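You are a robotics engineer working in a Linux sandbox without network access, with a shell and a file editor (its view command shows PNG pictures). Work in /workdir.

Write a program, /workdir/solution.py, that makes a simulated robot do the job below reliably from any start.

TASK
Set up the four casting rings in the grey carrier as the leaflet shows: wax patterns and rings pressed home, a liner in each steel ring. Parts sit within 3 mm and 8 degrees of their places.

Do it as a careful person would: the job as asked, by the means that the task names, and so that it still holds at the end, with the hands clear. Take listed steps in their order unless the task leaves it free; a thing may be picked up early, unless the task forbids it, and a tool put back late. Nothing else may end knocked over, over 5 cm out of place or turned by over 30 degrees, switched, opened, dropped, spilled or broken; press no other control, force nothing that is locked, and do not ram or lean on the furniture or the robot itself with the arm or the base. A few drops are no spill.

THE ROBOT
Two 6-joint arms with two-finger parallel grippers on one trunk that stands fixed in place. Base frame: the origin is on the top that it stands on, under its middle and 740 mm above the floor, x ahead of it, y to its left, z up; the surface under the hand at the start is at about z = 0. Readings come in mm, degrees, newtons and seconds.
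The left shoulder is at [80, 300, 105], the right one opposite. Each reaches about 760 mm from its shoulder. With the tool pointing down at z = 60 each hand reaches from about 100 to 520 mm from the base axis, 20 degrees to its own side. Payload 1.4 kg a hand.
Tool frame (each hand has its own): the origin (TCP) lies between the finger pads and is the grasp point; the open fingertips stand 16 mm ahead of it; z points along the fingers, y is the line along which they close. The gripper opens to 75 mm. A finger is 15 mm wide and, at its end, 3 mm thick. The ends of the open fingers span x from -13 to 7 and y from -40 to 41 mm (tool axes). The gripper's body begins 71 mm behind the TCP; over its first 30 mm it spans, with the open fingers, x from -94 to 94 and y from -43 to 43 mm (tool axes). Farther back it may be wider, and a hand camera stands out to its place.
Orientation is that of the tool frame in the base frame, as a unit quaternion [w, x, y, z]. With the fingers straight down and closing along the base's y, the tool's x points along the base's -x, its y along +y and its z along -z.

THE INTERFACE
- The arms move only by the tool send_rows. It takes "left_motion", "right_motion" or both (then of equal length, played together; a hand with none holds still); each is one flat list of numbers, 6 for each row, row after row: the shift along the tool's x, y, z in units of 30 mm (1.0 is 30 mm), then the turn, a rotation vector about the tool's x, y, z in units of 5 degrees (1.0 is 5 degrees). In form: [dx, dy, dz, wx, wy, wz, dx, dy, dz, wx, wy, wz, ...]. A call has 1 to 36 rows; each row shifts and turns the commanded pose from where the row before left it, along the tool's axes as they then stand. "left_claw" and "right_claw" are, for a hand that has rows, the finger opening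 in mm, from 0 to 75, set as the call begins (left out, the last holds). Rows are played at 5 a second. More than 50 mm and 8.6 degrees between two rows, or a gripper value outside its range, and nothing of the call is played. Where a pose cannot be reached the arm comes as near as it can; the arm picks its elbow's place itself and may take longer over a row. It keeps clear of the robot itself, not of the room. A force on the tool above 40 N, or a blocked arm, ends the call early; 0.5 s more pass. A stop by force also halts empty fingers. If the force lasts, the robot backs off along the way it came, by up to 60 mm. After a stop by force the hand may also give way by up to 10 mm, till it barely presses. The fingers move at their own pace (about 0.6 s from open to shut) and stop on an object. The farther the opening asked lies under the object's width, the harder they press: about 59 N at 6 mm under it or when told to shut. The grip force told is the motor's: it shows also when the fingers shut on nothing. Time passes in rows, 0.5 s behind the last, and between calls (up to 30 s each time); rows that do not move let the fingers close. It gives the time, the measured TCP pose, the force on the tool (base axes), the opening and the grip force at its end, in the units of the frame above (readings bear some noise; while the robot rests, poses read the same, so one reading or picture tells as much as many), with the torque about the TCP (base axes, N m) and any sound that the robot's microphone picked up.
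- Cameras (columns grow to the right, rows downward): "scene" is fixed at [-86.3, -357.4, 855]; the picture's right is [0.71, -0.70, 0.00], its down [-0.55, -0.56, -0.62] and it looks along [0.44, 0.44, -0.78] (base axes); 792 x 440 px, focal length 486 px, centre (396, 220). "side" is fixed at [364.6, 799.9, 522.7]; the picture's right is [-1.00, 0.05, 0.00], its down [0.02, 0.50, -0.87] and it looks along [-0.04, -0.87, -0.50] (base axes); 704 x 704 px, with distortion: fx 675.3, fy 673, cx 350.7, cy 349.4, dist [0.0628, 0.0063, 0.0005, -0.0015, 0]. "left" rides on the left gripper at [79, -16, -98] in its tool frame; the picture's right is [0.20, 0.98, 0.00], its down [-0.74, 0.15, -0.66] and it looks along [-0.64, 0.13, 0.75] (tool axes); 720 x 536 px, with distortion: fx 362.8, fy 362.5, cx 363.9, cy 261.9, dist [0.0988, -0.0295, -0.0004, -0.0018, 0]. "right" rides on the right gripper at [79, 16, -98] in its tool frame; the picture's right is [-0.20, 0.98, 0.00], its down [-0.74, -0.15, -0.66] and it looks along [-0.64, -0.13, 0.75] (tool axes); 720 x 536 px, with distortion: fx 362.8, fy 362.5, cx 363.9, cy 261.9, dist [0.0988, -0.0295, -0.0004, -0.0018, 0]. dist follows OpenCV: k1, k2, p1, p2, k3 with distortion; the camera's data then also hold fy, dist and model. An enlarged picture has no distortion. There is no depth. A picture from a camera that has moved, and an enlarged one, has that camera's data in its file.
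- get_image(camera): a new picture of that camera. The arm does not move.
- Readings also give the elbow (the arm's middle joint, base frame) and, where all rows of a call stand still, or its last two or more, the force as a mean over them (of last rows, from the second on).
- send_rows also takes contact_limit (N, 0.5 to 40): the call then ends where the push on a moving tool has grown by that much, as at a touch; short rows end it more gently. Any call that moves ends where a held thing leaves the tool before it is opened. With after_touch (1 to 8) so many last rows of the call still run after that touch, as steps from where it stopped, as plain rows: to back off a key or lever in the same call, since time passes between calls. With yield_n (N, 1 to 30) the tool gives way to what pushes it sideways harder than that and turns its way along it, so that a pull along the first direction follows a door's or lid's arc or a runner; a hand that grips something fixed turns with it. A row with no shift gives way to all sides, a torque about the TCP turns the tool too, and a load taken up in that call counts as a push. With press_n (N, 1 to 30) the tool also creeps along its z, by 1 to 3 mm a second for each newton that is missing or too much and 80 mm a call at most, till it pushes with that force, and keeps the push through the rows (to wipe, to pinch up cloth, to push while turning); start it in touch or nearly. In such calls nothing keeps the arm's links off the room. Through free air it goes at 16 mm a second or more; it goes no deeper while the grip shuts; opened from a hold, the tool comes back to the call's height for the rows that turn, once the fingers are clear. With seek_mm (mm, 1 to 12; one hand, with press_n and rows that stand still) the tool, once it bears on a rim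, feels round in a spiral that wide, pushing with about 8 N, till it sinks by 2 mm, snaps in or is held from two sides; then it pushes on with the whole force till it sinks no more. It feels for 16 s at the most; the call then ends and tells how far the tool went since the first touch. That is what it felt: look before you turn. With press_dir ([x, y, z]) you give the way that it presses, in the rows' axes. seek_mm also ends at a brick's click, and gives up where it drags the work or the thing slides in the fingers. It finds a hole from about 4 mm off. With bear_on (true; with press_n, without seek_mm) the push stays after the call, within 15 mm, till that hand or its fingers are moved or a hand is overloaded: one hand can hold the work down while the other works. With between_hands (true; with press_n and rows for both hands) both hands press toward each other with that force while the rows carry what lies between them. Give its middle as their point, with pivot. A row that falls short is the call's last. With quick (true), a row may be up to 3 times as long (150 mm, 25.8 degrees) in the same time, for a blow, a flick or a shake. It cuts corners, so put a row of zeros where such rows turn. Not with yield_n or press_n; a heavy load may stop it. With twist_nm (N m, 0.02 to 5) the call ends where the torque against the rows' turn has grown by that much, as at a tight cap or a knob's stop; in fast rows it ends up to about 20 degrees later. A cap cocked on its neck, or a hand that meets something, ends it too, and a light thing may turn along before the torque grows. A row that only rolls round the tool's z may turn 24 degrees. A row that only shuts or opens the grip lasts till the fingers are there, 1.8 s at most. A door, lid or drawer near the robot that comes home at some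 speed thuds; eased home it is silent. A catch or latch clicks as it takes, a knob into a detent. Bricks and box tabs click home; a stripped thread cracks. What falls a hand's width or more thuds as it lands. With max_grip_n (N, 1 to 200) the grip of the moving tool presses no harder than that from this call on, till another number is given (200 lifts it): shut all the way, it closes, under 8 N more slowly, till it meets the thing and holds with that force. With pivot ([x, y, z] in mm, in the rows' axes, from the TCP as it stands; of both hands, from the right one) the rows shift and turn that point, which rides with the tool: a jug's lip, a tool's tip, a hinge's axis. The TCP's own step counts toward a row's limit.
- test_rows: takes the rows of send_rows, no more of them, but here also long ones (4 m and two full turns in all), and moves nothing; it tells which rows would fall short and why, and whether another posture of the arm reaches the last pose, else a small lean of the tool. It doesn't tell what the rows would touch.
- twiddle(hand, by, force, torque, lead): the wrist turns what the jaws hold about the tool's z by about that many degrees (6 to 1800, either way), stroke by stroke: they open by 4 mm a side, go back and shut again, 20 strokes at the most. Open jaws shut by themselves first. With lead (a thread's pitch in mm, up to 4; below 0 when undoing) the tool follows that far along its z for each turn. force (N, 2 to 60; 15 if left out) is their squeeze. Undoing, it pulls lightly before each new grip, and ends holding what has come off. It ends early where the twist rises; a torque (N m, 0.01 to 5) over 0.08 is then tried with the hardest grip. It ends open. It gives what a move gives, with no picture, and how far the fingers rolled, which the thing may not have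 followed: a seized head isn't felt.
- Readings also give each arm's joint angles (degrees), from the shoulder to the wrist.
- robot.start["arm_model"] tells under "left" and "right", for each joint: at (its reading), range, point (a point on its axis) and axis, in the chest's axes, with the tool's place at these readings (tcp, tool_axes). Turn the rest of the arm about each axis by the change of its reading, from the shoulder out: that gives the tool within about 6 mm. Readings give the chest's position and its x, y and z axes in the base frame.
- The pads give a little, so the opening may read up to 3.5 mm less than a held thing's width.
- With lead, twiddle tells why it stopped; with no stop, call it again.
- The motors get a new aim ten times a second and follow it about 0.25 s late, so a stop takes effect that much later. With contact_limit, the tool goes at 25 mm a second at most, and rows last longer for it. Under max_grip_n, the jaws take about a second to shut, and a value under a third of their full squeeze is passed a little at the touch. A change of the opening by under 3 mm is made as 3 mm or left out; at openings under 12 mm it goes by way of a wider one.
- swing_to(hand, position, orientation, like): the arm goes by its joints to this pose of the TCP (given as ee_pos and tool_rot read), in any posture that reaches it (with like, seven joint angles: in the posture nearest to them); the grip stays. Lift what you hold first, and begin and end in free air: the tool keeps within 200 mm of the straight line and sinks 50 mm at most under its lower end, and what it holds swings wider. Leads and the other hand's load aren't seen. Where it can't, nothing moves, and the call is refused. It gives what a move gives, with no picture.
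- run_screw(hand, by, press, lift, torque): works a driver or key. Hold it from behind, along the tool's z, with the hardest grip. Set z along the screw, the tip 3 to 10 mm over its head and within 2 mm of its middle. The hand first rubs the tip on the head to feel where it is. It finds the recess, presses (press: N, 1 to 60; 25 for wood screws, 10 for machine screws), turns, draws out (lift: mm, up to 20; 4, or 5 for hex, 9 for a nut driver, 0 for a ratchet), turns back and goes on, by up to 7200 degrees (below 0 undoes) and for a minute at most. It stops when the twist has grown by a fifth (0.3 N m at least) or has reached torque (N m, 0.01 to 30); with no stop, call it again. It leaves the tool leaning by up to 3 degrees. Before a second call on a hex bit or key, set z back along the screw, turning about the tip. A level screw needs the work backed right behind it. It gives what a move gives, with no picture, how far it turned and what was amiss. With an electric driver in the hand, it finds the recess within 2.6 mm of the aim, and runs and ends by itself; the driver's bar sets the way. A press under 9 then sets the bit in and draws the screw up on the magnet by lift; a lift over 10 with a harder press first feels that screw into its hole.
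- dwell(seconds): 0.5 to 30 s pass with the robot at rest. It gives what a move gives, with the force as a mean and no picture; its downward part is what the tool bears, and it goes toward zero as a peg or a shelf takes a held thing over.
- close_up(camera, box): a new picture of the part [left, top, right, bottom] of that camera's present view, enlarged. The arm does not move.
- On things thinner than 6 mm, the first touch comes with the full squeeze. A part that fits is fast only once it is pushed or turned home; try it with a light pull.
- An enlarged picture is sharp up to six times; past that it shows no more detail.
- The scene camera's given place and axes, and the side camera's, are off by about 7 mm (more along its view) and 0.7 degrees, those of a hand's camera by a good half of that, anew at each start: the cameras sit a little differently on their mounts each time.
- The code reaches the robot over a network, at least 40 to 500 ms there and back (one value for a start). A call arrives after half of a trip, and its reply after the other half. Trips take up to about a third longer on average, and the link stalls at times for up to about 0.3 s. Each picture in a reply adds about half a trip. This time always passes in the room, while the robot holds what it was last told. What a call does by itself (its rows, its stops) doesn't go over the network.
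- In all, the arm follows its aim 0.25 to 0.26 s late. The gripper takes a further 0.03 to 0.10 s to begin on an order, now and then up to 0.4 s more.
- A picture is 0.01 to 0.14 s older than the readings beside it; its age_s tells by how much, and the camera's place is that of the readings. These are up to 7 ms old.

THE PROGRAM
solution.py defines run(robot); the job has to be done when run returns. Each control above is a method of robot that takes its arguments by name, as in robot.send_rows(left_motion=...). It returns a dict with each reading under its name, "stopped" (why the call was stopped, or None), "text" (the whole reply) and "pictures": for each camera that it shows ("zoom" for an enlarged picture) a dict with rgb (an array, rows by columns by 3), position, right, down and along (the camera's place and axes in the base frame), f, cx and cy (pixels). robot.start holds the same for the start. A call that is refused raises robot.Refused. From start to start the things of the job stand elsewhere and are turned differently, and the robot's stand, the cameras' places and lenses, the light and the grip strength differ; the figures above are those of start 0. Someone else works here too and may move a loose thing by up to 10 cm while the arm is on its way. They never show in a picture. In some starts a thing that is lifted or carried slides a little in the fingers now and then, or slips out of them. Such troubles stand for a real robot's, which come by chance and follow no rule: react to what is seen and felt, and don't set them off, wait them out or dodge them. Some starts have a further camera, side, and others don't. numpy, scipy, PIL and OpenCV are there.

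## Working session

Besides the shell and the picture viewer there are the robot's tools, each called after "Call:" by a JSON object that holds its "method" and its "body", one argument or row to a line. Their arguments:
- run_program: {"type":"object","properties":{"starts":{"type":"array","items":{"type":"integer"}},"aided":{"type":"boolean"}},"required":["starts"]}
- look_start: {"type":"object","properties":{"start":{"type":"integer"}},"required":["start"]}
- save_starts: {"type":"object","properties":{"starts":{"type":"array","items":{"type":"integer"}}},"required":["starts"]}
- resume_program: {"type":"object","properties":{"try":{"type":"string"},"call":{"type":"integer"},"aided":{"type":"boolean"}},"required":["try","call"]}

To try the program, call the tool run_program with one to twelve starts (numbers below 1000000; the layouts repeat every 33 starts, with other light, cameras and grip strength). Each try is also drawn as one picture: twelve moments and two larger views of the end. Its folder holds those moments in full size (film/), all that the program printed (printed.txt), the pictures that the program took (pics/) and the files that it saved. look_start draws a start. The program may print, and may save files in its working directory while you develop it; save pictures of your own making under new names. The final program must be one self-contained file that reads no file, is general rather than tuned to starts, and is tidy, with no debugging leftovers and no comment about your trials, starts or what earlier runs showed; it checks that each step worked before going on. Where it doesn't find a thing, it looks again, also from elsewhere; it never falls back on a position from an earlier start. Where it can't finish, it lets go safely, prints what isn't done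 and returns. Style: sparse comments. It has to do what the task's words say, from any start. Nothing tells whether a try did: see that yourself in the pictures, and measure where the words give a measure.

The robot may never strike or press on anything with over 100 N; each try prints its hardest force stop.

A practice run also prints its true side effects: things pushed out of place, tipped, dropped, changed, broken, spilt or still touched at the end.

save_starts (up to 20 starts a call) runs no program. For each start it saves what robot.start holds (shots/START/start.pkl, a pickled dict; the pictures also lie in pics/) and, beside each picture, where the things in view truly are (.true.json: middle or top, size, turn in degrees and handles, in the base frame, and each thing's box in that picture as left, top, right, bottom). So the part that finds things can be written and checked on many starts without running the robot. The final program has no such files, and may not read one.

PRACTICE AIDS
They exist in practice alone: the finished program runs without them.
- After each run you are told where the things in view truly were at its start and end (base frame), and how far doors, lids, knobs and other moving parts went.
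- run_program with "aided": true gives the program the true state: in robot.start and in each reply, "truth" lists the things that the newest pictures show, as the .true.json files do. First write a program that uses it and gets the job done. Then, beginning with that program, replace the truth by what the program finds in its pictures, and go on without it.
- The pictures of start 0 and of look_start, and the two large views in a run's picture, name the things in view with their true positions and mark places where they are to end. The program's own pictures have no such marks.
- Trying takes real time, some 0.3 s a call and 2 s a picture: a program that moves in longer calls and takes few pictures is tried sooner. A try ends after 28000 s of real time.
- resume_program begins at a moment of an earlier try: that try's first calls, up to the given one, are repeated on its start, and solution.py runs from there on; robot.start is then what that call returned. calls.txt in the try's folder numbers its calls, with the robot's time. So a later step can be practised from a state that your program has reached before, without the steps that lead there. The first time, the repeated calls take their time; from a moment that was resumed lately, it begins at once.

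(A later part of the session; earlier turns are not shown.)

```bash
cd /workdir; cat src/c_view.py src/d_shapes.py
```

```text
# ---------------------------------------------------------------- pictures

TABLE_CHROMA = np.array([-.23, -.09])
HUES = {name: k + 1 for k, name in enumerate(('red', 'yellow', 'green', 'blue', 'table', 'grey'))}


class View:
    """An undistorted picture from a hand camera, whole or enlarged around a point."""

    def __init__(self, arm, others, point=None, half=None):
        self.arm, self.q, self.strain, self.width = arm, arm.q.copy(), arm.aim - arm.q, arm.width
        self.others = others
        self.update()
        picture = arm.call('close_up', camera=arm.name, box=self.box(point, half))['pictures']['zoom']
        self.rgb, self.f, self.centre = picture['rgb'], picture['f'], np.array([picture['cx'], picture['cy']])
        self.cache = {}

    def box(self, point, half):
        lens = self.arm.lens
        size = np.array(lens['rgb'].shape[1::-1])
        if point is None:
            return [0, 0, *size.tolist()]
        p = apply(inv(self.pose), point)
        ray = p[:2] / p[2]
        r2 = min(ray @ ray, 1.5)
        middle = ray * (1 + lens['dist'][0] * r2 + lens['dist'][1] * r2 ** 2) * lens['f'] + [lens['cx'], lens['cy']]
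        extent = size * np.clip(2 * half * lens['f'] / p[2] / size[1], 1 / 6, 1)
        corner = np.clip(middle - extent / 2, 0, size - extent)
        return [int(v) for v in (*corner, *(corner + extent))]

    def update(self):
        self.pose = self.arm.tool_at(self.q, self.strain) @ self.arm.lens_pose()

    def shifted(self, by):
        view = copy.copy(self)
        view.pose = shift(*by) @ self.pose
        return view

    @property
    def eye(self):
        return self.pose[:3, 3]

    def project(self, points):
        p = (points - self.eye) @ self.pose[:3, :3]
        return p[..., :2] / np.maximum(p[..., 2:], 1e-3) * self.f + self.centre

    def rays(self, pixels):
        xy = (np.asarray(pixels, float) - self.centre) / self.f
        return np.concatenate([xy, np.ones_like(xy[..., :1])], -1) @ self.pose[:3, :3].T

    def on_plane(self, pixels, z):
        rays = self.rays(pixels)
        return self.eye + rays * (z - self.eye[2]) / np.minimum(rays[..., 2:], -1e-3)

    def sample(self, image, pixels):
        size = np.array(self.rgb.shape[1::-1])
        x, y = np.moveaxis(np.clip((pixels + .5) * image.shape[1] / size[0], 0,
                                   np.array(image.shape[1::-1]) - 1).astype(int), -1, 0)
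        return image[y, x]

    def cached(self, key, make):
        if key not in self.cache:
            self.cache[key] = make()
        return self.cache[key]

    def robot_depth(self):
        """For each pixel, the distance from which on the robot hides things."""
        def make():
            height, width = self.rgb.shape[:2]
            rays = unit(self.rays(grid(np.arange(1.5, height, 4), np.arange(1.5, width, 4))[:, ::-1]))
            hand = np.vstack([finger_balls(np.vstack([FINGER_FILLING, FINGER[12:]]), self.width), BODY])
            hand = place_balls(self.pose @ inv(self.arm.lens_pose()), hand)
            image = hits(self.eye, rays, np.vstack([hand, self.others]) * [1, 1, 1, 1.12] + [0, 0, 0, .8])
            image = image.reshape(-1, len(np.arange(1.5, width, 4)))
            image[[0, -1]] = image[:, [0, -1]] = 0
            return image
        return self.cached('depth', make)

    def shows(self, points):
        return self.sample(self.robot_depth(), self.project(points)) > length(points - self.eye)

    def chroma(self):
        """Log ratios of red and blue to green."""
        level = np.log(cv2.GaussianBlur(self.rgb.astype(np.float32), (0, 0), .8) + 3)
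        return level[..., ::2] - level[..., 1:2]

    def hues(self):
        def make():
            u, v = np.moveaxis(self.chroma() - self.arm.cast, -1, 0)
            tests = [(u > .42) & (v > -.4), (v < -.42) & (u > -.15) & (u < .45), (u < -.42) & (v < -.19), (u < -.17) & (v > .2),
                     np.hypot(u - TABLE_CHROMA[0], v - TABLE_CHROMA[1]) < .085, np.hypot(u, v) < .3]
            return np.uint8(np.select(tests, list(HUES.values())) * (self.rgb.max(-1) > 22))
        return self.cached('hues', make)

    def colour(self, name):
        return np.uint8(self.hues() == HUES[name])

    def has_colour(self, name, points):
        return self.sample(self.hues(), self.project(points)) == HUES[name]

    def tint(self, colour, pixels):
        """How much an edge at each pixel counts for a thing of this colour, if one is given."""
        if colour is None:
            return np.ones(pixels.shape[:-1])
        return self.sample(self.cached(colour, lambda: cv2.dilate(self.colour(colour), np.ones((7, 7)))), pixels) * .5 + .5

    def edges(self, blur):
        """Edge direction (as a doubled angle) and saturated strength, at a scale in pixels."""
        scale = max(1, 2 ** int(round(np.log2(blur / 1.3))))

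        def make():
            small = cv2.resize(self.rgb, None, fx=1 / scale, fy=1 / scale, interpolation=cv2.INTER_AREA)
            level = np.log(cv2.GaussianBlur(small.astype(np.float32), (0, 0), 1.1) + 20)
            gy, gx = np.gradient(level, axis=(0, 1))
            xx, xy, yy = (gx * gx).sum(-1), (gx * gy).sum(-1), (gy * gy).sum(-1)
            return np.float16(np.stack([xx - yy, 2 * xy], -1) / (xx + yy + .035 ** 2)[..., None])
        return self.cached(scale, make)

    def normals(self, points, tangents):
        pixels = self.project(points)
        return pixels, unit(self.project(points + .1 * tangents) - pixels)[..., ::-1] * [1, -1]

    def agreement(self, points, tangents, slack, colour=None):
        """From -1 to 1, whether an edge runs along each tangent within about slack mm."""
        pixels, n = self.normals(points, tangents)
        field = self.sample(self.edges(slack * self.f / length(points.reshape(-1, 3).mean(0) - self.eye)), pixels)
        along = field[..., 0] * (n[..., 0] ** 2 - n[..., 1] ** 2) + field[..., 1] * 2 * n[..., 0] * n[..., 1]
        return along * self.shows(points) * self.tint(colour, pixels)

    def nearest_edges(self, pixels, normals, window):
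        """Along each normal, the offset to the best edge within a window, and whether there is one."""
        blur = np.clip(window / 4, .6, 3)
        t = np.arange(-np.ceil(window + 2 * blur), np.ceil(window + 2 * blur) + .1, .5)
        image = self.rgb.astype(np.float32)
        along = normals[:, ::-1] * [1, -1]
        profile = 0
        for aside in (-1.5, 0, 1.5):
            at = (pixels[:, None] + aside * along[:, None] + t[:, None] * normals[:, None]).astype(np.float32)
            profile = profile + cv2.remap(image, at, None, cv2.INTER_LINEAR, borderMode=cv2.BORDER_REPLICATE) / 3
        slope = length(ndimage.gaussian_filter1d(profile, 2 * blur, axis=1, order=1)) * 2
        slope /= profile.mean((1, 2))[:, None] + 30
        a, b, c = slope[:, :-2], slope[:, 1:-1], slope[:, 2:]
        worth = np.sqrt(b) * (b > a) * (b >= c) * (b > .018) * np.maximum(1 - (t[1:-1] / window) ** 2, 0)
        rows, k = np.arange(len(pixels)), worth.argmax(1)
        a, b, c = a[rows, k], b[rows, k], c[rows, k]
        return t[k + 1] + .25 * (a - c) / np.minimum(a - 2 * b + c, -1e-9), worth[rows, k] > 0


def look_poses(arm, point, distances, count, tilts=(-45, 30)):
    """Random joint angles from which the camera sees a point above its fingers."""
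    T = tool_pose(np.zeros(3), rng.uniform(-np.pi, np.pi, count), rng.uniform(*tilts, count) * DEG,
                  rng.uniform(-20, 20, count) * DEG)
    camera = T @ arm.lens_pose()
    ray = unit(np.c_[rng.uniform(-.5, .5, count), rng.uniform(-.45, -.25, count), np.ones(count)])
    ray = (camera[:, :3, :3] @ ray[..., None])[..., 0]
    T[:, :3, 3] = point - ray * rng.uniform(*distances, (count, 1)) - camera[:, :3, 3]
    q = arm.joints_for(T)
    return q[arm.slack(q) > 4 * DEG]


def hits(eye, rays, balls):
    """How far each ray goes before it passes through a ball."""
    along = np.float32(rays) @ np.float32(balls[:, :3] - eye).T
    least = np.sqrt(np.maximum(length(balls[:, :3] - eye) ** 2 - balls[:, 3] ** 2, 400), dtype=np.float32)
    return np.where(along > least, along, np.float32(1e6)).min(-1)


def blocked(eye, points, balls):
    return hits(eye, unit(points - eye), balls) < length(points - eye)


# ---------------------------------------------------------------- shapes and how they are fitted to pictures

class Shape:
    """Edges and solids of a thing in its own frame, whose z axis points up once it is in place."""

    def __init__(self, circles=(), walls=(), lumps=(), lines=(), solids=(), colour=None):
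        """A lump is a superellipsoid: its pose, half sizes and exponent."""
        self.circles, self.walls, self.lumps, self.lines, self.colour = circles, walls, lumps, lines, colour
        self.solids = np.array(solids, float).reshape(-1, 4)
        if len(solids):
            self.radius, self.height = self.solids[:, 1].max(), self.solids[:, 3].max()
            r = min(self.radius, self.height / 2)
            self.balls = np.array([(0, 0, z, self.radius + .25 * r) for z in (r, self.height - r)])

    def contains(self, points, grow):
        r, z = length(points[..., :2])[..., None], points[..., 2:]
        inner, outer, bottom, top = self.solids.T
        inside = ((r > inner - grow) & (r < outer + grow) & (z > bottom - grow) & (z < top + grow)).any(-1)
        for T, half, power in self.lumps:
            inside |= (abs((points - T[:3, 3]) @ T[:3, :3] / (half + grow)) ** power).sum(-1) < 1
        return inside

    def outline(self, eye, spacing):
        """Points and tangents of the edges that can be seen from an eye."""
        points, tangents, lines = [], [], list(self.lines)
        for *centre, r in self.circles:
            out, along = spokes(max(16, int(2 * np.pi * r / spacing)))
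            points.append(centre + r * out)
            tangents.append(along)
        for T, half, power in self.lumps:
            sight = unit(eye - T[:3, 3])
            across = unit(np.cross(sight, UP))
            out, along = spokes(24) @ np.array([across, np.cross(sight, across), sight])
            p = out @ T[:3, :3] * half
            p = np.sign(p) * abs(p) ** (1 / (power - 1))
            points.append(apply(T, half * p / np.linalg.norm(p, power, -1, True)))
            tangents.append(along)
        for r0, z0, r1, z1 in self.walls:
            cosine = (r0 + (r1 - r0) * (eye[2] - z0) / (z1 - z0)) / length(eye[:2])
            for s in (-1, 1) * int(abs(cosine) < 1):
                angle = np.arctan2(eye[1], eye[0]) + s * np.arccos(cosine)
                out = np.array([np.cos(angle), np.sin(angle), 0])
                lines.append((r0 * out + z0 * UP, r1 * out + z1 * UP))
        for a, b in lines:
            span = np.subtract(b, a)
            count = max(8, int(length(span) / spacing))
            points.append(a + span * (np.arange(count)[:, None] + .5) / count)
            tangents.append(np.tile(unit(span), (count, 1)))
        points, tangents = np.vstack(points), np.vstack(tangents)
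        rays = points[:, None] + unit(eye - points)[:, None] * np.arange(.5, 70, .5)[:, None]
        seen = ~self.contains(rays, -.1).any(-1)
        return points[seen], tangents[seen]


def visible_outline(view, shape, T, spacing, screens=()):
    points, tangents = shape.outline(apply(inv(T), view.eye), spacing)
    world = apply(T, points)
    seen = view.shows(world) & (world[:, 2] > -4)
    for thing in screens:
        seen[seen] = ~thing.hides(view.eye, world[seen])
    return points[seen], tangents[seen]


def fit(views, shape, start, pivot, spread, windows, spacing=2., screens=(), x=np.zeros(6)):
    """Pulls a shape's outline onto the nearest edges. Gives its pose and the share of the outline that matches."""
    spread = np.asarray(spread, float)
    for window in windows:
        T, matches, total = nudged(start, x, pivot), [], 0
        for view in views:
            points, tangents = visible_outline(view, shape, T, spacing, screens)
            if len(points) < 8:
                continue
            reach = max(window * view.f / length(T[:3, 3] - view.eye), 1.8)
            pixels, normals = view.normals(apply(T, points), tangents @ T[:3, :3].T)
            offset, found = view.nearest_edges(pixels, normals, reach)
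            matches.append((view, points[found], pixels[found] + offset[found, None] * normals[found],
                            normals[found] * 3.5 / reach))
            total += len(points)
        if sum(len(m[1]) for m in matches) < 8:
            return start, 0.
        tint = np.concatenate([view.tint(shape.colour, edges) for view, _, edges, _ in matches])

        def misses(x):
            T = nudged(start, x, pivot)
            return np.concatenate([((view.project(apply(T, points)) - edges) * normals).sum(-1)
                                   for view, points, edges, normals in matches])

        for _ in range(4):
            miss = misses(x)
            J = np.array([misses(x + step) - miss for step in np.diag(spread) * 1e-3]).T * 1e3
            weighted = J.T * .25 * tint ** 2 / (1 + miss ** 2)
            x = x - spread * np.linalg.solve(weighted @ J + np.eye(6), weighted @ miss + x / spread)
    return nudged(start, x, pivot), (tint[abs(misses(x)) < 1.5].sum() + 4) / (total + 12)


def support(views, shape, T, slack, screens=()):
    """How strongly the pictures show a shape's outline, from 0 to 1."""
    found = [view.agreement(apply(T, points), tangents @ T[:3, :3].T, slack, shape.colour)
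             for view in views for points, tangents in [visible_outline(view, shape, T, 2., screens)] if len(points)]
    return np.concatenate([np.zeros(25), *found]).mean()


def search(views, shape, T, pivot, spread, screens=(), slack=1.5, finest=.4):
    """Like fit, for a start that may be farther off than the edges lie apart. Gives a pose and a score from 0 to 1."""
    outlines = [(view, *visible_outline(view, shape, T, 2., screens)) for view in views]
    trials, spread = rng.normal(size=(1500, 6)), np.asarray(spread, float)
    for scale in (1, .6, .35):
        poses = nudged(T, trials * spread, pivot)
        scores = [view.agreement(apply(poses, points), tangents @ np.swapaxes(poses[:, :3, :3], 1, 2), slack * scale,
                                 shape.colour) for view, points, tangents in outlines if len(points)]
        scores = np.hstack([np.zeros((len(trials), 5))] + scores).mean(-1)
        best = trials[np.argsort(.004 * (trials ** 2).sum(-1) - scores)[:15]]
        trials = np.repeat(best, 60, 0) + rng.normal(size=(900, 6)) * .3 * scale
    rival = best[length(best - best[0]).argmax()]
    fits = [fit(views, shape, T, pivot, spread, np.geomspace(window, finest, 4), 1., screens, x * spread)
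            for x, window in ((np.zeros(6), 2.5), (best[0], 1.2), (rival, 1.2))]
    fits = [(pose, (share + support(views, shape, pose, .25, screens)) / 2) for pose, share in fits]
    return max(fits, key=lambda pair: pair[1] - .004 * ((untwist(inv(pivot) @ pair[0] @ inv(T) @ pivot) / spread) ** 2).sum())


def hunt(views, shape, T, pivot, spread, screens):
    """Like search, for a start that may be far off."""
    for scale, slack in ((1, 3.5), (.3, 1.5)):
        found, score = search(views, shape, T, pivot, np.multiply(spread, scale), screens, slack)
        T, pivot = found, found @ inv(T) @ pivot
    return T, score


COLOURS = ('red', 'green', 'yellow', 'blue')
POCKETS = dict(zip(COLOURS, [(-37, -35), (37, -35), (-37, 35), (37, 35)]))
DISC_RADII = dict(zip(COLOURS, (12.92, 15.92, 18.43, 20.9)))
BASE_RADII = dict(zip(COLOURS, (21.5, 24.5, 27, 29.5)))
POCKET_FLOOR = 8.4
DISCS = Shape(circles=[(*POCKETS[c], POCKET_FLOOR, DISC_RADII[c]) for c in COLOURS])


def find_discs(view):
    """The carrier's pose by its four coloured discs, as this view alone gives it, or None."""
    blobs, clear = {}, cv2.resize(view.robot_depth(), view.rgb.shape[1::-1], interpolation=cv2.INTER_NEAREST) > 1e5
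    for c in COLOURS:
        _, _, stats, centres = cv2.connectedComponentsWithStats(view.colour(c) * clear)
        places = view.on_plane(centres[1:], POCKET_FLOOR)
        depth = (places - view.eye) @ view.pose[:3, 2]
        area = stats[1:, 4] * (depth / view.f) ** 2 * depth / (view.eye[2] - POCKET_FLOOR)
        sized = abs(np.log(np.maximum(area, 1) / (np.pi * DISC_RADII[c] ** 2))) < .75
        blobs[c] = list(centres[1:][sized])
    model = np.array([(*POCKETS[c], POCKET_FLOOR) for c in COLOURS])
    for pixels in itertools.islice(itertools.product(*blobs.values()), 2000):
        places = view.on_plane(np.array(pixels), POCKET_FLOOR)
        a, b = (model[:, :2] @ [1, 1j]), (places - places.mean(0))[:, :2] @ [1, 1j]
        ratio = b @ a.conj() / (a @ a.conj())
        if abs(b - ratio * a).max() > 9 or abs(abs(ratio) - 1) > .25:
            continue
        start = shift(*places.mean(0)[:2]) @ turn(Z, np.angle(ratio))
        spread = np.array([30, 30, 30, .1, .1, .1])
        x = least_squares(lambda x: np.r_[(view.project(apply(start @ twist(x * spread), model)) - pixels).ravel(), x],
                          np.zeros(6)).x
        T, share = fit([view], DISCS, start @ twist(x * spread), start, spread, (3, 2, 1.2, .6))
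        if share > .8 and lean(T) < 15 * DEG:
            return T
    return None


def fingertip(arm):
    """The point of the shut fingers that stands out farthest in the arm's pictures."""
    return np.array([6.3, -.5 * arm.side, 14.7])


def find_fingertip(views):
    """The ray from the camera to the tip of the shut fingers, which stays put in all whole pictures."""
    view = views[0]
    guess = apply(inv(view.arm.mount), fingertip(view.arm))
    left, top = (guess[:2] / guess[2] * view.f + view.centre - 35).astype(int)
    patch = np.percentile([v.rgb[top:top + 70, left:left + 70, 1] for v in views], 65, 0)
    patch = cv2.resize(patch, None, fx=4, fy=4)
    blobs = ndimage.label(patch < np.percentile(patch, [4, 60]).mean())[0]
    rows, columns = np.nonzero(blobs == np.bincount(blobs[-1], minlength=2)[1:].argmax() + 1)
    if not len(rows) or rows.min() == 0:
        return None
    pixel = np.array([columns[rows < rows.min() + 16].mean(), rows.min()]) / 4 - .375 + [left, top]
    return (pixel - view.centre) / view.f


def calibrate(arms, sightings):
    """Finds both arms' errors and the carrier's place from (view, carrier as the camera saw it) pairs."""
    guess = sightings[0][0].pose @ sightings[0][1]
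    guess = shift(*guess[:2, 3]) @ turn(Z, np.arctan2(guess[1, 0], guess[0, 0]))
    groups = [[s for s in sightings if s[0].arm is arm] for arm in arms]
    size = len(ERROR_MEAN)

    def unpack(x):
        return ERROR_MEAN + x[3:].reshape(2, size) * ERROR_SPREAD, guess @ shift(*x[:2] * 10) @ turn(Z, x[2] * DEG)

    def misses(x):
        errors, carrier = unpack(x)
        out = []
        for arm, e, group in zip(arms, errors, groups):
            if group:
                q, strain, seen = (np.array(a) for a in zip(*[(v.q, v.strain, T) for v, T in group]))
                miss = untwist(inv(carrier) @ arm.tool_at(q, strain, e) @ arm.lens_pose(e) @ seen)
                far = np.maximum(length(seen[:, :3, 3]) / 250, 1)[:, None]
                out.append(miss / (np.array([.4, .4, .4, .15 * DEG, .15 * DEG, .12 * DEG]) * far ** 1.5))
        return np.vstack(out)

    def fingertip_misses(x):
        return np.ravel([(p[:2] - p[2] * arm.fingertip) / .3 for arm, e in zip(arms, unpack(x)[0])
                         if arm.fingertip is not None for p in [apply(inv(arm.lens_pose(e)), fingertip(arm))]])

    x, weights = np.zeros(3 + 2 * size), 1.
    for softness in (30, 10, 4, 3, 3):
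        x = least_squares(lambda x: np.r_[(misses(x) * weights).ravel(), fingertip_misses(x), x[3:]], x, max_nfev=4).x
        weights = 1 / np.sqrt(1 + (length(misses(x))[:, None] / softness) ** 2 / 2)
    errors, carrier = unpack(x)
    for arm, e in zip(arms, errors):
        arm.errors = e
    return carrier, length(misses(x))
```

```bash
cd /workdir; cat src/d_things.py
```

```text
# ---------------------------------------------------------------- the things on the table

def tube(radius, wall, height):
    return Shape(circles=[(0, 0, z, r) for r in (radius, radius - wall) for z in (height, 0)],
                 walls=[(radius, 0, radius, height)], solids=[(radius - wall, radius, 0, height)])


def sprue_base(radius):
    return Shape(circles=[(0, 0, 17, radius), (0, 0, 22, 5.6), (0, 0, 0, radius), (0, 0, 17, radius - 2.5),
                          (0, 0, 22, 3.55)], walls=[(radius, 0, radius, 17), (11, 4.7, 5.6, 22)],
                 solids=[(radius - 2.5, radius, 0, 17), (0, radius, 0, 4.7), (0, 5.6, 0, 22), (0, 8, 0, 14)])


def wax_pattern(colour, count, spread):
    """A stem with a ball, and large and small crowns in turn around it."""
    crowns = [(turn(Z, k * 2 * np.pi / count) @ shift(spread, 0, 32.7), np.array([(4.5, 5, 3.1), (3.3, 4.3, 3.1)][k % 2]), 3.3)
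              for k in range(count)]
    shape = Shape(circles=[(0, 0, .2, 1.2)], walls=[(2, 1.5, 2, 17)], solids=[(0, 1.2, .2, 2), (0, 2, 1.5, 19)],
                  lumps=crowns + [(shift(z=21.2), np.array([3.9, 3.9, 4.1]), 1.9)], colour=colour)
    shape.radius, shape.height, shape.crowns = 5 + .77 * spread, 36, np.array([T[:3, 3] for T, _, _ in crowns])
    shape.balls = np.array([(0, 0, z, 2) for z in (2, 6, 10, 14)] + [(0, 0, 21, 4)] + [(*crown, 4.5) for crown in shape.crowns])
    return shape


class Part:
    def __init__(self, kind, pocket, name, colour, shape, rests):
        """rests lists the poses in which the part can lie on the table, with its middle over the origin."""
        self.kind, self.pocket, self.name, self.colour, self.shape = kind, pocket, name, colour, shape
        self.rests, self.pose, self.guesses, self.tried = rests, None, [], []
        self.placed = self.snapped = self.doubted = self.done = False
        self.tries = self.presses = self.cleared = 0
        self.trouble = 'an earlier step is not done'
        self.soft, self.snaps = kind != 'pattern' and 'steel' not in name, kind in ('pattern', 'ring')
        self.give = .06 if 'steel' in name else {'base': .2, 'pattern': .65, 'ring': .4, 'liner': .12}[kind]
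        self.middle, self.squash = shape.height / 2 * UP, np.eye(4)

    @property
    def centre(self):
        return apply(self.pose, self.middle)

    @property
    def underside(self):
        """The height of the lowest point."""
        if self.kind == 'pattern':
            return (apply(self.pose, self.shape.balls[:, :3])[:, 2] - self.shape.balls[:, 3]).min()
        _, outer, bottom, top = self.shape.solids.T
        return (self.pose[2, 3] + self.pose[2, 2] * np.array([bottom, top]) - outer * np.sin(lean(self.pose))).min()

    def distance(self, points):
        p = apply(inv(self.pose), points.reshape(-1, 3)).reshape(points.shape)
        if self.kind == 'pattern':
            return (length(p[..., None, :] - self.shape.balls[:, :3]) - self.shape.balls[:, 3]).min(-1)
        height = 18 if self.kind == 'base' else self.shape.height
        return slab_distance(length(p[..., :2]) - self.shape.radius, abs(p[..., 2] - height / 2) - height / 2)

    def is_gone(self, views):
        """Whether pictures show bare table where the part was."""
        if self.kind == 'pattern':
            points = apply(self.pose, grid([-3, 0, 3], [-3, 0, 3], [21, 31]))
        else:
            points = apply(self.pose @ turn(Z, np.arange(6) * np.pi / 3), grid([self.shape.radius - 4], [0], [4, 13]))
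        empty, seen = emptiness(views, points.reshape(-1, 3))
        return empty.sum() > .8 * seen.sum()

    def hides(self, eye, points):
        rays = unit(eye - points)
        along = ((self.centre - points) * rays).sum(-1)
        hidden = length(points + np.maximum(along, 0)[:, None] * rays - self.centre) < 42
        steps = np.maximum(along[hidden, None] + np.arange(-40, 40, 1.2), 1.5)
        marched = apply(inv(self.pose), (points[hidden, None] + rays[hidden, None] * steps[..., None]).reshape(-1, 3))
        hidden[hidden] = self.shape.contains(marched, .4).reshape(steps.shape).any(-1)
        return hidden


class Carrier:
    name = 'carrier'
    shape = Shape(circles=DISCS.circles + [(*POCKETS[c], 14, BASE_RADII[c] + .75) for c in COLOURS],
                  lines=[((75 * s, -60, 14), (75 * s, 60, 14)) for s in (-1, 1)]
                  + [((-62, 73 * s, 14), (62, 73 * s, 14)) for s in (-1, 1)])

    def __init__(self, pose):
        self.pose = pose

    def distance(self, points):
        p = apply(inv(self.pose), points.reshape(-1, 3)).reshape(points.shape)
        return slab_distance(abs(p[..., 0]) - 75, abs(p[..., 1]) - 73, p[..., 2] - 14)

    def hides(self, eye, points):
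        return self.distance(points) < 1


def slab_distance(*gaps):
    gaps = np.stack(gaps, -1)
    return length(np.maximum(gaps, 0)) + np.minimum(gaps.max(-1), 0)


def parts_list():
    """The parts in the order of the leaflet's steps."""
    def lying(height, tilt, middle):
        return shift(z=height) @ turn(Y, tilt * DEG) @ shift(z=-middle)

    parts = [Part('base', c, c + ' sprue base', c, sprue_base(BASE_RADII[c]), [np.eye(4)]) for c in COLOURS]
    parts += [Part('pattern', c, c + ' wax pattern', c, wax_pattern(c, count, spread),
                   [lying(floor + 1.7 + 18 * np.cos(tilt * DEG), tilt, 18) for floor in (0, 11)])
              for c, count, spread, tilt in zip(COLOURS, (1, 2, 3, 4), (0, 6.2, 7.7, 9.3), (87, 87, 77, 72))]
    for kind, pocket, name, colour, radius, wall, height in [
            ('ring', 'red', 'small steel ring', 'grey', 17, 1.5, 54),
            ('ring', 'green', 'green silicone ring', 'green', 20, 2.9, 54),
            ('ring', 'yellow', 'yellow silicone ring', 'yellow', 22.5, 2.9, 54),
            ('ring', 'blue', 'large steel ring', 'grey', 25, 1.5, 54),
            ('liner', 'red', 'small ring liner', 'grey', 14.7, 1.5, 50),
            ('liner', 'blue', 'large ring liner', 'grey', 22.7, 1.5, 50)]:
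        parts.append(Part(kind, pocket, name, colour, tube(radius, wall, height),
                          [np.eye(4), lying(radius, 90, height / 2)]))
    return parts


def mean_over_views(views, points, judge):
    """The mean of judge(view, selection) over the views that show each point."""
    total, count = np.zeros(len(points)), np.zeros(len(points))
    for view in views:
        weight = view.shows(points) * np.clip(2.4 - length(points - view.eye) / 250, 0, 1)
        if weight.any():
            total[weight > 0] += weight[weight > 0] * judge(view, weight > 0)
            count += weight
    return total / (count + .7)


def colour_score(views, colour, points):
    return mean_over_views(views, points, lambda view, k: view.has_colour(colour, points[k]))


def likeness(views, part, T, slack):
    """How well the pictures agree with a part at each of many poses that may be slack mm off."""
    def sides(view, k, z, aside):
        across = unit(np.cross(T[k, :3, 2], T[k, :3, 3] - view.eye))
        return apply(T[k], z[:, None] * UP) + aside[:, None] * across[:, None]

    def rims(view, k):
        out, along = spokes(12)
        r, _, _, top = part.shape.walls[0]
        points = apply(T[k], np.vstack([r * out + z * UP for _, _, z, r in part.shape.circles[:2]]))
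        points = np.hstack([points, sides(view, k, *grid(np.array([.2, .5, .8]) * top, [-r, r]).T)])
        tangents = np.vstack([along, along, [UP] * 6]) @ np.swapaxes(T[k, :3, :3], 1, 2)
        return view.agreement(points, tangents, slack).mean(-1)

    def stem(view, k):
        z, aside, worth = np.array([(2, 0, 2), (6, 0, 1), (10, 0, 1), (14, 0, 1), (18, 0, 1), (21, 2, 1), (21, -2, 1),
                                    (26, 0, 1), (-3.5, 0, -2)]
                                   + [(z, aside, -1.2) for z in (1, 7, 13) for aside in (-4.5, 4.5)]).T
        return view.has_colour(part.colour, sides(view, k, z, aside)) @ worth / 9

    if len(T) > 6000:
        return np.concatenate([likeness(views, part, half, slack) for half in np.array_split(T, 2)])
    return mean_over_views(views, apply(T, part.middle / 2), stem if part.kind == 'pattern' else rims)


def peaks(scores, points, count):
    """The indices of the best scores that lie apart from each other."""
    scores, found = scores.copy(), []
    while len(found) < count and (scores > .12).any():
        found.append(scores.argmax())
        scores[length(points - points[found[-1]]) < 15] = 0
    return found


def candidates(views, part, places):
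    """The likeliest resting poses of a part over some places on the table, each with a score."""
    found = []
    for rest in part.rests:
        upright = lean(rest) == 0
        probe = apply(rest, part.middle) + (UP * 8 if part.kind == 'base' else 0)
        kept = places if upright and part.colour == 'grey' else \
            places[colour_score(views, part.colour, places + probe) > (.5 if part.colour == 'grey' else .3)]
        turns = turn(Z, np.arange(0, 1 if upright else 360 if part.kind == 'pattern' else 180, 9) * DEG) @ rest
        scores = np.array([likeness(views, part, shift(*kept.T) @ T, 2) for T in turns])
        for k in peaks(scores.max(0), kept, 4):
            score, T = scores[:, k].max(), shift(*kept[k]) @ turns[scores[:, k].argmax()]
            if part.kind != 'pattern':
                centre = apply(T, part.middle)
                near = sorted((v for v in views if v.shows(centre)), key=lambda view: length(view.eye - centre))[:7]
                T = fit(near, part.shape, T, shift(*centre), [4, 4, 1, .02, .02, .15], (4, 3, 2, 1.5), 3.)[0]
                score = support(near, part.shape, T, 1)
            found.append((score, T))
    return found


def best_spin(views, part, T, screens=()):
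    """The pose turned about the part's own axis so that its crowns agree with the pictures."""
    poses = T @ turn(Z, np.arange(0, 360 if part.kind == 'pattern' else 1, 10) * DEG)
    return max(poses, key=lambda pose: support(views, part.shape, pose, 1.3, screens))


def anywhere(views, part, point):
    """Rough poses of a part that may lie any way round near a point."""
    places = point * [1, 1, 0] + rng.uniform([-65, -65, 2], [65, 65, 62], (150000, 3))
    if part.colour != 'grey':
        places = places[colour_score(views, part.colour, places) > .5]
    if len(places) < 5:
        return []
    poses = shift(*rng.choice(places, 120000).T)
    poses[:, :3, :3] = Rotation.from_quat(rng.normal(size=(len(poses), 4))).as_matrix()
    centring = shift(*-part.middle)
    poses = poses[np.argsort(-likeness(views, part, poses @ centring, 4))[:400]]
    for slack in (4, 3, 2, 1.5):
        trials = poses[:, None] @ twist(rng.normal(size=(40, 6)) * [.6, .6, .6, .025, .025, 0] * slack)
        scores = likeness(views, part, trials.reshape(-1, 4, 4) @ centring, slack).reshape(len(poses), -1)
        poses = trials[np.arange(len(poses)), scores.argmax(1)]
    return [poses[k] @ centring for k in peaks(scores.max(1), poses[:, :3, 3], 3)]


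def measure(views, part, pose, screens):
    """Finds a part from a rough pose in pictures whose cameras are a little off. Gives its pose and a score."""
    def refine(views, T, scale, slack):
        T = best_spin(views, part, T, screens)
        return search(views, part.shape, T, shift(*apply(T, part.middle)), spread * scale, screens, slack, 1.)

    tilt = .2 if part.kind == 'pattern' else .06
    x, pivot, spread = np.zeros(6), shift(*apply(pose, part.middle)), np.array([4, 4, 3, tilt, tilt, .2])
    for scale in (1, .6, .3):
        trials = x + rng.normal(size=(1200, 6)) * scale
        scores = likeness(views, part, nudged(pose, trials * spread, pivot), 2.5 * scale) - .008 * (trials ** 2).sum(-1)
        x = trials[np.argsort(-scores)[:8]].mean(0)
    pose = nudged(pose, x * spread, pivot)
    poses, scores = zip(*[refine([view], pose, .6, 2.) for view in views])
    seen = apply(np.array(poses), part.middle)
    rays = unit(seen - [view.eye for view in views])
    across = np.eye(3) - .97 * rays[:, :, None] * rays[:, None, :]
    centre = np.linalg.solve(across.sum(0), np.einsum('vij,vj->i', across, seen))
    gaps = np.einsum('vij,vj->vi', across, centre - seen)
    views = [view.shifted(gap) for view, gap in zip(views, gaps)]
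    best = np.argmax(scores)
    pose, score = refine(views, shift(*centre - seen[best]) @ poses[best], .3, 1.)
    if part.kind in ('ring', 'liner') and lean(pose) > 90 * DEG:
        pose = pose @ shift(z=part.shape.height) @ turn(X, np.pi)
    return pose, min(score, min(scores) + .12) - .04 * max(0, length(gaps).max() - 3)


class Leaflet:
    WIDTH, HEIGHT, LEAN = 420, 265, .53

    def __init__(self, pose):
        self.pose = pose

    def distance(self, points):
        x, y, z = np.moveaxis(apply(inv(self.pose), points.reshape(-1, 3)).reshape(points.shape), -1, 0)
        return slab_distance((self.LEAN * z - x) / np.hypot(1, self.LEAN), abs(y) - self.WIDTH / 2, z - self.HEIGHT) - 3


def emptiness(views, points):
    """For each point, how many pictures show bare table through it, and how many show it at all."""
    empty, seen = np.zeros((2, len(points)))
    for view in views:
        near = np.flatnonzero(abs(points - view.eye)[:, :2].max(-1) < 520)
        pixels = view.project(points[near])
        shown = view.sample(view.robot_depth(), pixels) > 1e5
        table = cv2.erode(view.colour('table'), np.ones((3, 3))) > 0
        empty[near] += shown & view.sample(table, pixels)
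        seen[near] += shown
    return empty, seen


def footprint_scores(views, poses, inside, outside):
    """For each pose of a footprint, how well the table is covered inside it and bare outside."""
    low, high = poses[:, :2, 3].min(0) - 240, poses[:, :2, 3].max(0) + 240
    xs, ys = (np.arange(a, b, 2.) for a, b in zip(low, high))
    empty, seen = emptiness(views, grid(xs, ys, [0.]))
    covered = (np.clip(1 - 6 * empty / (seen + .1), -1, 1) * (seen > 0)).reshape(len(xs), -1)
    return sum(sign * ndimage.map_coordinates(covered, ((apply(poses, point)[:, :2] - low) / 2).T, order=0)
               for points, sign in ((inside, 1), (outside, -1)) for point in points)


def find_leaflets(views):
    half = Leaflet.WIDTH / 2
    inside = np.vstack([grid([3, 30], np.linspace(3 - half, half - 3, 12), [0]),
                        grid([10, 20, 40, 60, 80], [3 - half, half - 3], [0])])
    outside = np.vstack([grid([-3, -8], np.linspace(-half, half, 12), [0]),
                         grid([10, 20, 40], [-3 - half, half + 3], [0])])
    x, y, yaw = grid(np.arange(420, 620, 3), np.arange(-700, 750, 4), np.arange(-15, 16) * DEG).T
    poses, leaflets = shift(x, y) @ turn(Z, yaw), []
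    scores = footprint_scores(views, poses, inside, outside)
    while scores.max() > 15:
        k = scores.argmax()
        leaflets.append(Leaflet(poses[k]))
        scores[abs(y - y[k]) < Leaflet.WIDTH] = 0
    return leaflets


def track_carrier(views, last):
    """The carrier's rough pose, somewhere around its last one."""
    x, y, yaw = grid(np.arange(-130, 131, 2.5), np.arange(-130, 131, 2.5), np.arange(-30, 31, 2) * DEG).T
    poses, along = shift(x, y) @ last @ turn(Z, yaw), np.linspace(-58, 58, 9)
    inside, outside = (np.vstack([grid([-75 - gap, 75 + gap], along, [0]), grid(along, [-73 - gap, 73 + gap], [0])])
                       for gap in (-2, 4))
    scores = footprint_scores(views, poses, inside, outside)
    x, y, yaw = (v[scores > scores.max() - 1.5].mean() for v in (x, y, yaw))
    return shift(x, y) @ last @ turn(Z, yaw)


class Clutter:
    """Whatever else stands on the table: the space that no picture shows to be empty."""
    STEP, CORNER = 5., np.array([-60., -520., 2.])

    def __init__(self, views):
        shape = (146, 270, 22)
        points = self.CORNER + self.STEP * grid(*map(np.arange, shape))
        empty, seen = (a.reshape(shape) for a in emptiness(views, points))
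        solid, points = empty < np.clip(.25 * seen, .5, 3.5), points.reshape(*shape, 3)
        solid[..., 3:] = np.logical_and.accumulate(solid[..., 3:], -1)
        self.ground, self.bare = points[..., 0, :] * [1, 1, 0], ~solid[..., 0]
        self.table = ndimage.binary_closing(np.pad(self.bare, 10), iterations=9)[10:-10, 10:-10]
        crowded = (self.ground[..., 1] < -100) & (self.ground[..., 0] > 130)
        self.height = (solid * points[..., 2]).max(-1) * (self.table | crowded)
        self.height = np.where(self.ground[..., 0] < 130, np.minimum(self.height, 5), self.height)
        self.explain([])

    def explain(self, things):
        """Takes known things off the map."""
        for thing in things:
            margin = 8 if isinstance(thing, Part) else 18
            self.height *= np.minimum(*(thing.distance(self.ground + z * UP) for z in (4, 15))) > margin
        blobs = ndimage.label(ndimage.binary_opening(self.height > 0, np.ones((3, 3))))[0]
        large = (blobs > 0) & (np.bincount(blobs.ravel())[blobs] > 30)
        self.height = ndimage.grey_opening(self.height, (2, 2)) * ndimage.binary_dilation(large)
        self.field = ndimage.distance_transform_edt(np.arange(40) * self.STEP > self.height[..., None] - 1) * self.STEP

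    def carve(self, views):
        """Lowers the map where closer pictures show bare table through it."""
        taken = self.height > 0
        levels = self.CORNER[2] + self.STEP * np.arange(22)
        empty, _ = emptiness(views, (self.ground[taken][:, None] + levels[:, None] * UP).reshape(-1, 3))
        self.height[taken] = (levels * (empty.reshape(-1, 22) == 0) * (levels <= self.height[taken][:, None])).max(-1)
        self.explain([])

    def cells(self, points):
        return np.moveaxis((points - self.CORNER) / self.STEP, -1, 0)

    def on_table(self, points):
        return ndimage.map_coordinates(self.table, self.cells(points)[:2], order=0)

    def distance(self, points):
        return ndimage.map_coordinates(self.field, self.cells(points), order=1, mode='nearest') - self.STEP / 2
```

```bash
cd /workdir; cat src/e_world.py
```

```text
# ---------------------------------------------------------------- the room and the ways through it

MAST = np.array([(0, 0, 15, 58)] + [(-.28 * z, 0, z, 42) for z in range(60, 700, 35)], float)
ARM_FOOT = np.array([(60, 300, z, 52) for z in (20, 65)], float)
TIPS, LIMB_BALLS = 24, 14


class World:
    def __init__(self, robot):
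        self.robot = robot
        self.arms = [Arm(robot, name) for name in ('left', 'right')]
        self.arms[1].partner, self.arms[0].partner = self.arms
        self.parts, self.leaflets, self.clutter, self.carrier = parts_list(), [], None, None
        self.views, self.in_doubt = [], False

    def loose(self, ignore=()):
        """The parts whose place is known and that no hand holds."""
        return [p for p in self.parts if p.pose is not None and p not in ignore and all(p is not a.held for a in self.arms)]

    def robot_balls(self, arm):
        """All of the robot that does not belong to this arm's moving links."""
        other = arm.partner
        return np.vstack([MAST, ARM_FOOT, ARM_FOOT * [1, -1, 1, 1], other.balls(other.q, other.width, load=False)])

    def look(self, arm, point=None, half=None):
        other = arm.partner
        fingers = place_balls(other.tool, finger_balls(FINGER_FILLING, other.width))
        return View(arm, np.vstack([self.robot_balls(arm), fingers, arm.balls(arm.q, arm.width)[-LIMB_BALLS:]]), point, half)

    def apart(self, balls, arm, q):
        """The distance between balls and an arm at given joint angles."""
        theirs = arm.balls(q, arm.width)
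        mine, theirs = (b[..., np.r_[0:52:5, 52:b.shape[-2]], :] for b in (balls, theirs))
        return (length(mine[..., None, :3] - theirs[:, :3]) - mine[..., None, 3] - theirs[:, 3]).min((-1, -2))

    def room(self, arm, q, width, ignore=(), load=True, alone=False):
        """The least distance between an arm and everything else. Fingertips may touch the table and the carrier."""
        balls = arm.balls(q, width, load)
        p, r = balls[..., :3], balls[..., 3]
        x, y, z = np.moveaxis(p, -1, 0)
        if self.clutter is None:
            gap = np.minimum.reduce([(455 + .5 * z - x) * .89, z - np.clip(60 - .5 * (y + 100), 60, 100), 720 - abs(y)])
        else:
            allowance = np.repeat([20, 4, -6], [TIPS, z.shape[-1] - TIPS - LIMB_BALLS, LIMB_BALLS])
            gap = np.minimum(z, self.carrier.distance(p)) + allowance
            for thing in [self.clutter] + self.leaflets + self.loose(ignore):
                gap = np.minimum(gap, thing.distance(p))
        gap, other = np.minimum((gap - r)[..., :-3].min(-1), arm.body_gap(q, balls) / 2), arm.partner
        return gap if alone else np.minimum(gap, self.apart(balls, other, other.q) - 15 - arm.shyness)

    def margins(self, arm, q, width):
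        """The room, and the height over anything that may have been put on the table unseen."""
        balls = arm.balls(q, width)[..., :-5, :]
        return np.stack([self.room(arm, q, width), (balls[..., 2] - balls[..., 3]).min(-1) - 32], -1)

    def route(self, arm, goal, width):
        """Joint waypoints to a goal, with margins that may shrink only near either end."""
        start = arm.q
        ends = np.array([start, goal])
        levers = np.array([500, 500, 400, 280, 220, 150.])
        at_ends = self.margins(arm, ends, width)

        def passable(a, b):
            q = np.linspace(a, b, int(length((b - a) * levers) / 25) + 3)
            away = length((q[:, None] - ends) * levers)[..., None]
            return (self.margins(arm, q, width) > np.minimum(18, (at_ends - 2 + .1 * away).min(1))).all()

        if passable(start, goal):
            return [goal]
        trees = [[start]], [[goal]]
        for k in range(400):
            t = (k % 2, rng.uniform())[k > 11]
            T = arm.tool_at(start + t * (goal - start))
            q = arm.joints_for(shift(z=rng.uniform(20, 100)) @ T) if k < 12 else \
                start + t * (goal - start) + rng.normal([0, -8, -12, 0, 0, 0], 6 + k / 20) * DEG * [1, 1, 1, 1.5, 1.5, 2]
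            q = np.clip(q, arm.low + 3 * DEG, arm.high - 3 * DEG)
            if np.isnan(q).any() or self.margins(arm, q, width).min() < (18, 10)[k % 3 == 2]:
                continue
            found = []
            for tree in trees:
                near = sorted(tree, key=lambda path: length((path[-1] - q) * levers))[:2]
                path = next((path for path in [tree[0]] + near if passable(path[-1], q)), None)
                if path:
                    tree.append(path + [q])
                    found.append(path)
            if len(found) == 2:
                return found[0][1:] + [q] + found[1][::-1]
        raise Setback('no free way')

    def travel(self, arm, goal, width=None):
        if np.isnan(goal).any():
            raise Setback('out of reach')
        for _ in range(3):
            try:
                return arm.follow(self.route(arm, goal, max(width or 0, arm.width)), width=width, hold=2)
            except Refusal:
                continue
        raise Setback('the arm cannot go there')

    def park(self, arm):
        goal = np.array([55 * arm.side, -25, 5, -12, 0, 0]) * DEG
        if abs(arm.q - goal).max() > 4 * DEG:
            self.travel(arm, goal)

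    def sees(self, arm, q, points, width=0.):
        """Which points the camera would see from these joint angles."""
        camera = arm.tool_at(q) @ arm.lens_pose()
        p = apply(inv(camera), points)
        inside = (abs(p[:, 0]) < .85 * p[:, 2]) & (p[:, 1] > -.62 * p[:, 2]) & (p[:, 1] < .25 * p[:, 2])
        own = arm.balls(q, width)
        balls = np.vstack([np.delete(own, np.s_[69:76], 0), self.robot_balls(arm)])
        inside[inside] = ~blocked(camera[:3, 3], points[inside], balls + [0, 0, 0, 2])
        return inside, camera[:3, 3]

    def survey_poses(self, arm, count):
        """Joint angles from which the camera covers this arm's half of the table."""
        points = grid(np.arange(0, 601, 30), np.arange(-90, 750 if arm.side > 0 else 420, 30) * arm.side, [10.])
        q = rng.uniform([-100, -60, -50, -50, -40, -112], [100, 50, 45, -5, 40, 112], (2500, 6)) * DEG
        T = arm.tool_at(q)
        q = q[(T[:, 2, 3] > 110) & (T[:, 2, 3] < 300) & ((T @ arm.mount)[:, 2, 2] < -.45)]
        q = q[self.room(arm, q, 0) > 30]
        worth = []
        for pose in q:
            seen, eye = self.sees(arm, pose, points)
            reach = length(points - eye)
            worth.append(seen * np.clip((520 - reach) / 150, 0, 1) * np.clip((eye[2] / reach - .5) / .2, 0, 1))
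        worth, wanted, chosen = np.array(worth), np.ones(len(points)), []
        for _ in range(count):
            best = (worth @ wanted).argmax()
            wanted *= 1 - .65 * worth[best]
            worth[abs(q - q[best]).max(-1) < 15 * DEG] = 0
            chosen.append(q[best])
        return chosen

    def tour(self, arm, poses):
        """Takes a whole picture at each of the poses."""
        poses, views = list(poses), []
        while poses:
            q = poses.pop(int(length((np.array(poses) - arm.q) * [2, 1, 1, 1, 1, 1]).argmin()))
            try:
                self.travel(arm, q, 0)
                views.append(self.look(arm))
            except Setback:
                continue
        self.views += views
        return views

    def survey(self):
        self.views = []
        for arm in self.arms:
            self.tour(arm, self.survey_poses(arm, 10 if arm.side > 0 else 7))
            self.park(arm)

    def target_poses(self, arm, point, count, taken):
        """Joint angles that differ as much as may be and all see a point."""
        corners, q = point + grid([-60, 0, 60], [-60, 0, 60], [0]), np.zeros((0, 6))
        for far in (300, 300, 400, 520, 700):
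            more = look_poses(arm, point, (.65 * far, far), 4000)
            more = more[arm.tool_at(more)[:, 2, 3] < 280][:500]
            q = np.vstack([q] + [pose for pose in more[self.room(arm, more, 0) > 28]
                                 for seen, eye in [self.sees(arm, pose, corners)]
                                 if seen.all() and eye[2] > .3 * length(eye - point)])
            if len(q) > 4 * count:
                break
        chosen = []
        for _ in range(min(count, len(q))):
            others = np.array(taken + chosen or [arm.q])
            chosen.append(q[length((q[:, None] - others) * [2, 1.5, 1.5, 1, 1, .6]).min(-1).argmax()])
        return chosen

    def balance(self):
        """Takes each camera's colour cast from the table, and where it sees its own fingertips."""
        points = grid(np.arange(120, 430, 10), np.arange(-280, 300, 10), [0.])
        for arm in self.arms:
            views = [view for view in self.views if view.arm is arm]
            if views:
                samples = [view.sample(view.chroma(), view.project(points))[view.shows(points)] for view in views]
                arm.cast = (np.median(np.vstack(samples), 0) - TABLE_CHROMA).astype(np.float32)
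                arm.fingertip = find_fingertip(views)
        for view in self.views:
            view.cache = {}

    def sight_carrier(self, views):
        return [(view, inv(view.pose) @ T) for view in views for T in [find_discs(view)] if T is not None]

    def get_bearings(self):
        """Looks over the whole table and calibrates both arms on the carrier. Gives the carrier's pose."""
        for arm in self.arms:
            arm.swing(np.r_[arm.q[0], 0, 0, -20 * DEG, 0, arm.q[5]])
        for arm in self.arms:
            self.park(arm)
        for _ in range(3):
            self.survey()
            self.balance()
            sightings = self.sight_carrier(self.views)
            if not sightings:
                continue
            carrier, misses = calibrate(self.arms, sightings)
            for arm in self.arms:
                taken = []
                for count in (3, 8, 4, 4):
                    if sum(view.arm is arm for view, _ in sightings) < 11 or len(taken) < 8:
                        poses = self.target_poses(arm, carrier[:3, 3], count, taken)
                        sightings += self.sight_carrier(self.tour(arm, poses))
                        carrier, misses = calibrate(self.arms, sightings)
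                        taken += poses
                self.park(arm)
            if len(misses) > 9 and np.percentile(misses, 80) < 5:
                for view in self.views:
                    view.update()
                return carrier
        raise Setback('the carrier was not found')

    def map_table(self):
        self.carrier = Carrier(self.get_bearings())
        self.leaflets = find_leaflets(self.views)
        self.take_stock(self.parts)

    def remap(self):
        """Looks over the table again, for the carrier and for the parts that are not where they were."""
        for arm in self.arms:
            self.park(arm)
        self.survey()
        fits = [self.fit_carrier(pose) for pose in (self.carrier.pose, track_carrier(self.views, self.carrier.pose))]
        self.move_carrier(max(fits, key=lambda pair: pair[1])[0])
        self.take_stock([part for part in self.parts if not part.placed and (part.pose is None or part.is_gone(self.views))])

    def fit_carrier(self, pose):
        self.move_carrier(pose)
        near = sorted(self.views, key=lambda view: length(view.eye - pose[:3, 3]) + 1e3 * ~view.shows(pose[:3, 3]))[:5]
        pose, _ = search(near, self.carrier.shape, pose, pose, [4, 4, .01, 1e-4, 1e-4, .02], self.loose(), 3.)
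        note('carrier', pose[:2, 3], support(near, self.carrier.shape, pose, 1.5, self.loose()))
        return pose, support(near, self.carrier.shape, pose, 1.5, self.loose())

    def move_carrier(self, pose):
        for part in self.parts:
            if part.placed:
                part.pose = pose @ inv(self.carrier.pose) @ part.pose
        self.carrier.pose = pose

    def take_stock(self, parts):
        """Maps the clutter and searches the pictures for parts, wherever nothing else is known to be."""
        self.clutter = Clutter(self.views)
        for part in parts:
            part.pose, part.guesses = None, []
        places = grid(np.arange(-30, 660, 3.), np.arange(-400, 800, 3.), [0.])
        places = places[self.clutter.on_table(places)]
        for patterns in (False, True):
            for thing in [self.carrier] + self.leaflets + [p for p in self.loose() if p.kind != 'pattern']:
                places = places[thing.distance(places + 10 * UP) > 3]
            found = [(score - max(0, length(T[:3, 3] - self.carrier.pose[:3, 3]) - 300) / 1500, part, T)
                     for part in parts if (part.kind == 'pattern') == patterns
                     for score, T in candidates(self.views, part, places) if score > .25]
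            for _, part, T in sorted(found, key=lambda entry: -entry[0]):
                centre = apply(T, part.middle)
                taken = any(p.distance(centre * [1, 1, .5]) < 3 for p in self.loose([part]) if p.kind != 'pattern')
                if not taken and all(length(centre - apply(guess, part.middle)) > 20 for guess in part.guesses):
                    part.guesses.append(T)
                    part.pose = part.guesses[0]
        for part in parts:
            part.guesses = part.guesses[1:4]
        note('found', [(p.name, None if p.pose is None else p.centre, len(p.guesses)) for p in parts])
        self.clutter.explain([self.carrier] + self.leaflets + self.loose())
        self.views = []

    def viewpoints(self, arm, point, size, subject):
        """Joint angles from which the camera sees around a point, the rays to the camera, and how good each view is."""
        q, eyes, around = [], [], point + grid([-size, 0, size], [-size, 0, size], [0])
        for near, far in ((150, 250), (220, 340), (320, 520)):
            more = look_poses(arm, point, (near, far), 5000, (-60, 35))[:700]
            for pose in more[self.margins(arm, more, 0).min(-1) > 14][:250]:
                seen, eye = self.sees(arm, pose, around)
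                if seen.sum() > 7:
                    q, eyes = q + [pose], eyes + [eye]
            if len(q) > 25:
                break
        if not q:
            raise Setback('it cannot be seen')
        eyes = np.array(eyes)
        rays = around + unit(eyes[:, None] - around) * np.arange(20, 260, 9.)[:, None, None, None]
        hidden = np.any([thing.distance(rays) < 2 for thing in self.leaflets + self.loose(subject) + [self.clutter]], (0, 1))
        return np.array(q), eyes, -length(eyes - point) / 600 - 1.5 * hidden.mean(-1)

    def two_sides(self, point, size, subject):
        """Brings a camera to two places from which it sees a point well, and yields its arm at each."""
        arm = min(self.arms, key=lambda arm: length(arm.shoulder[:3, 3] - point))
        self.park(arm.partner)
        q, eyes, worth = self.viewpoints(arm, point, size, subject)
        rays = unit(eyes - point)
        first = (worth + rays[:, 2] - length(q - arm.q) / 15).argmax()
        second = (worth + length(np.cross(rays, rays[first])) + .6 * rays[:, 2] - length(q - q[first]) / 12).argmax()
        for k in (first, second):
            self.travel(arm, q[k], 0)
            yield arm
```

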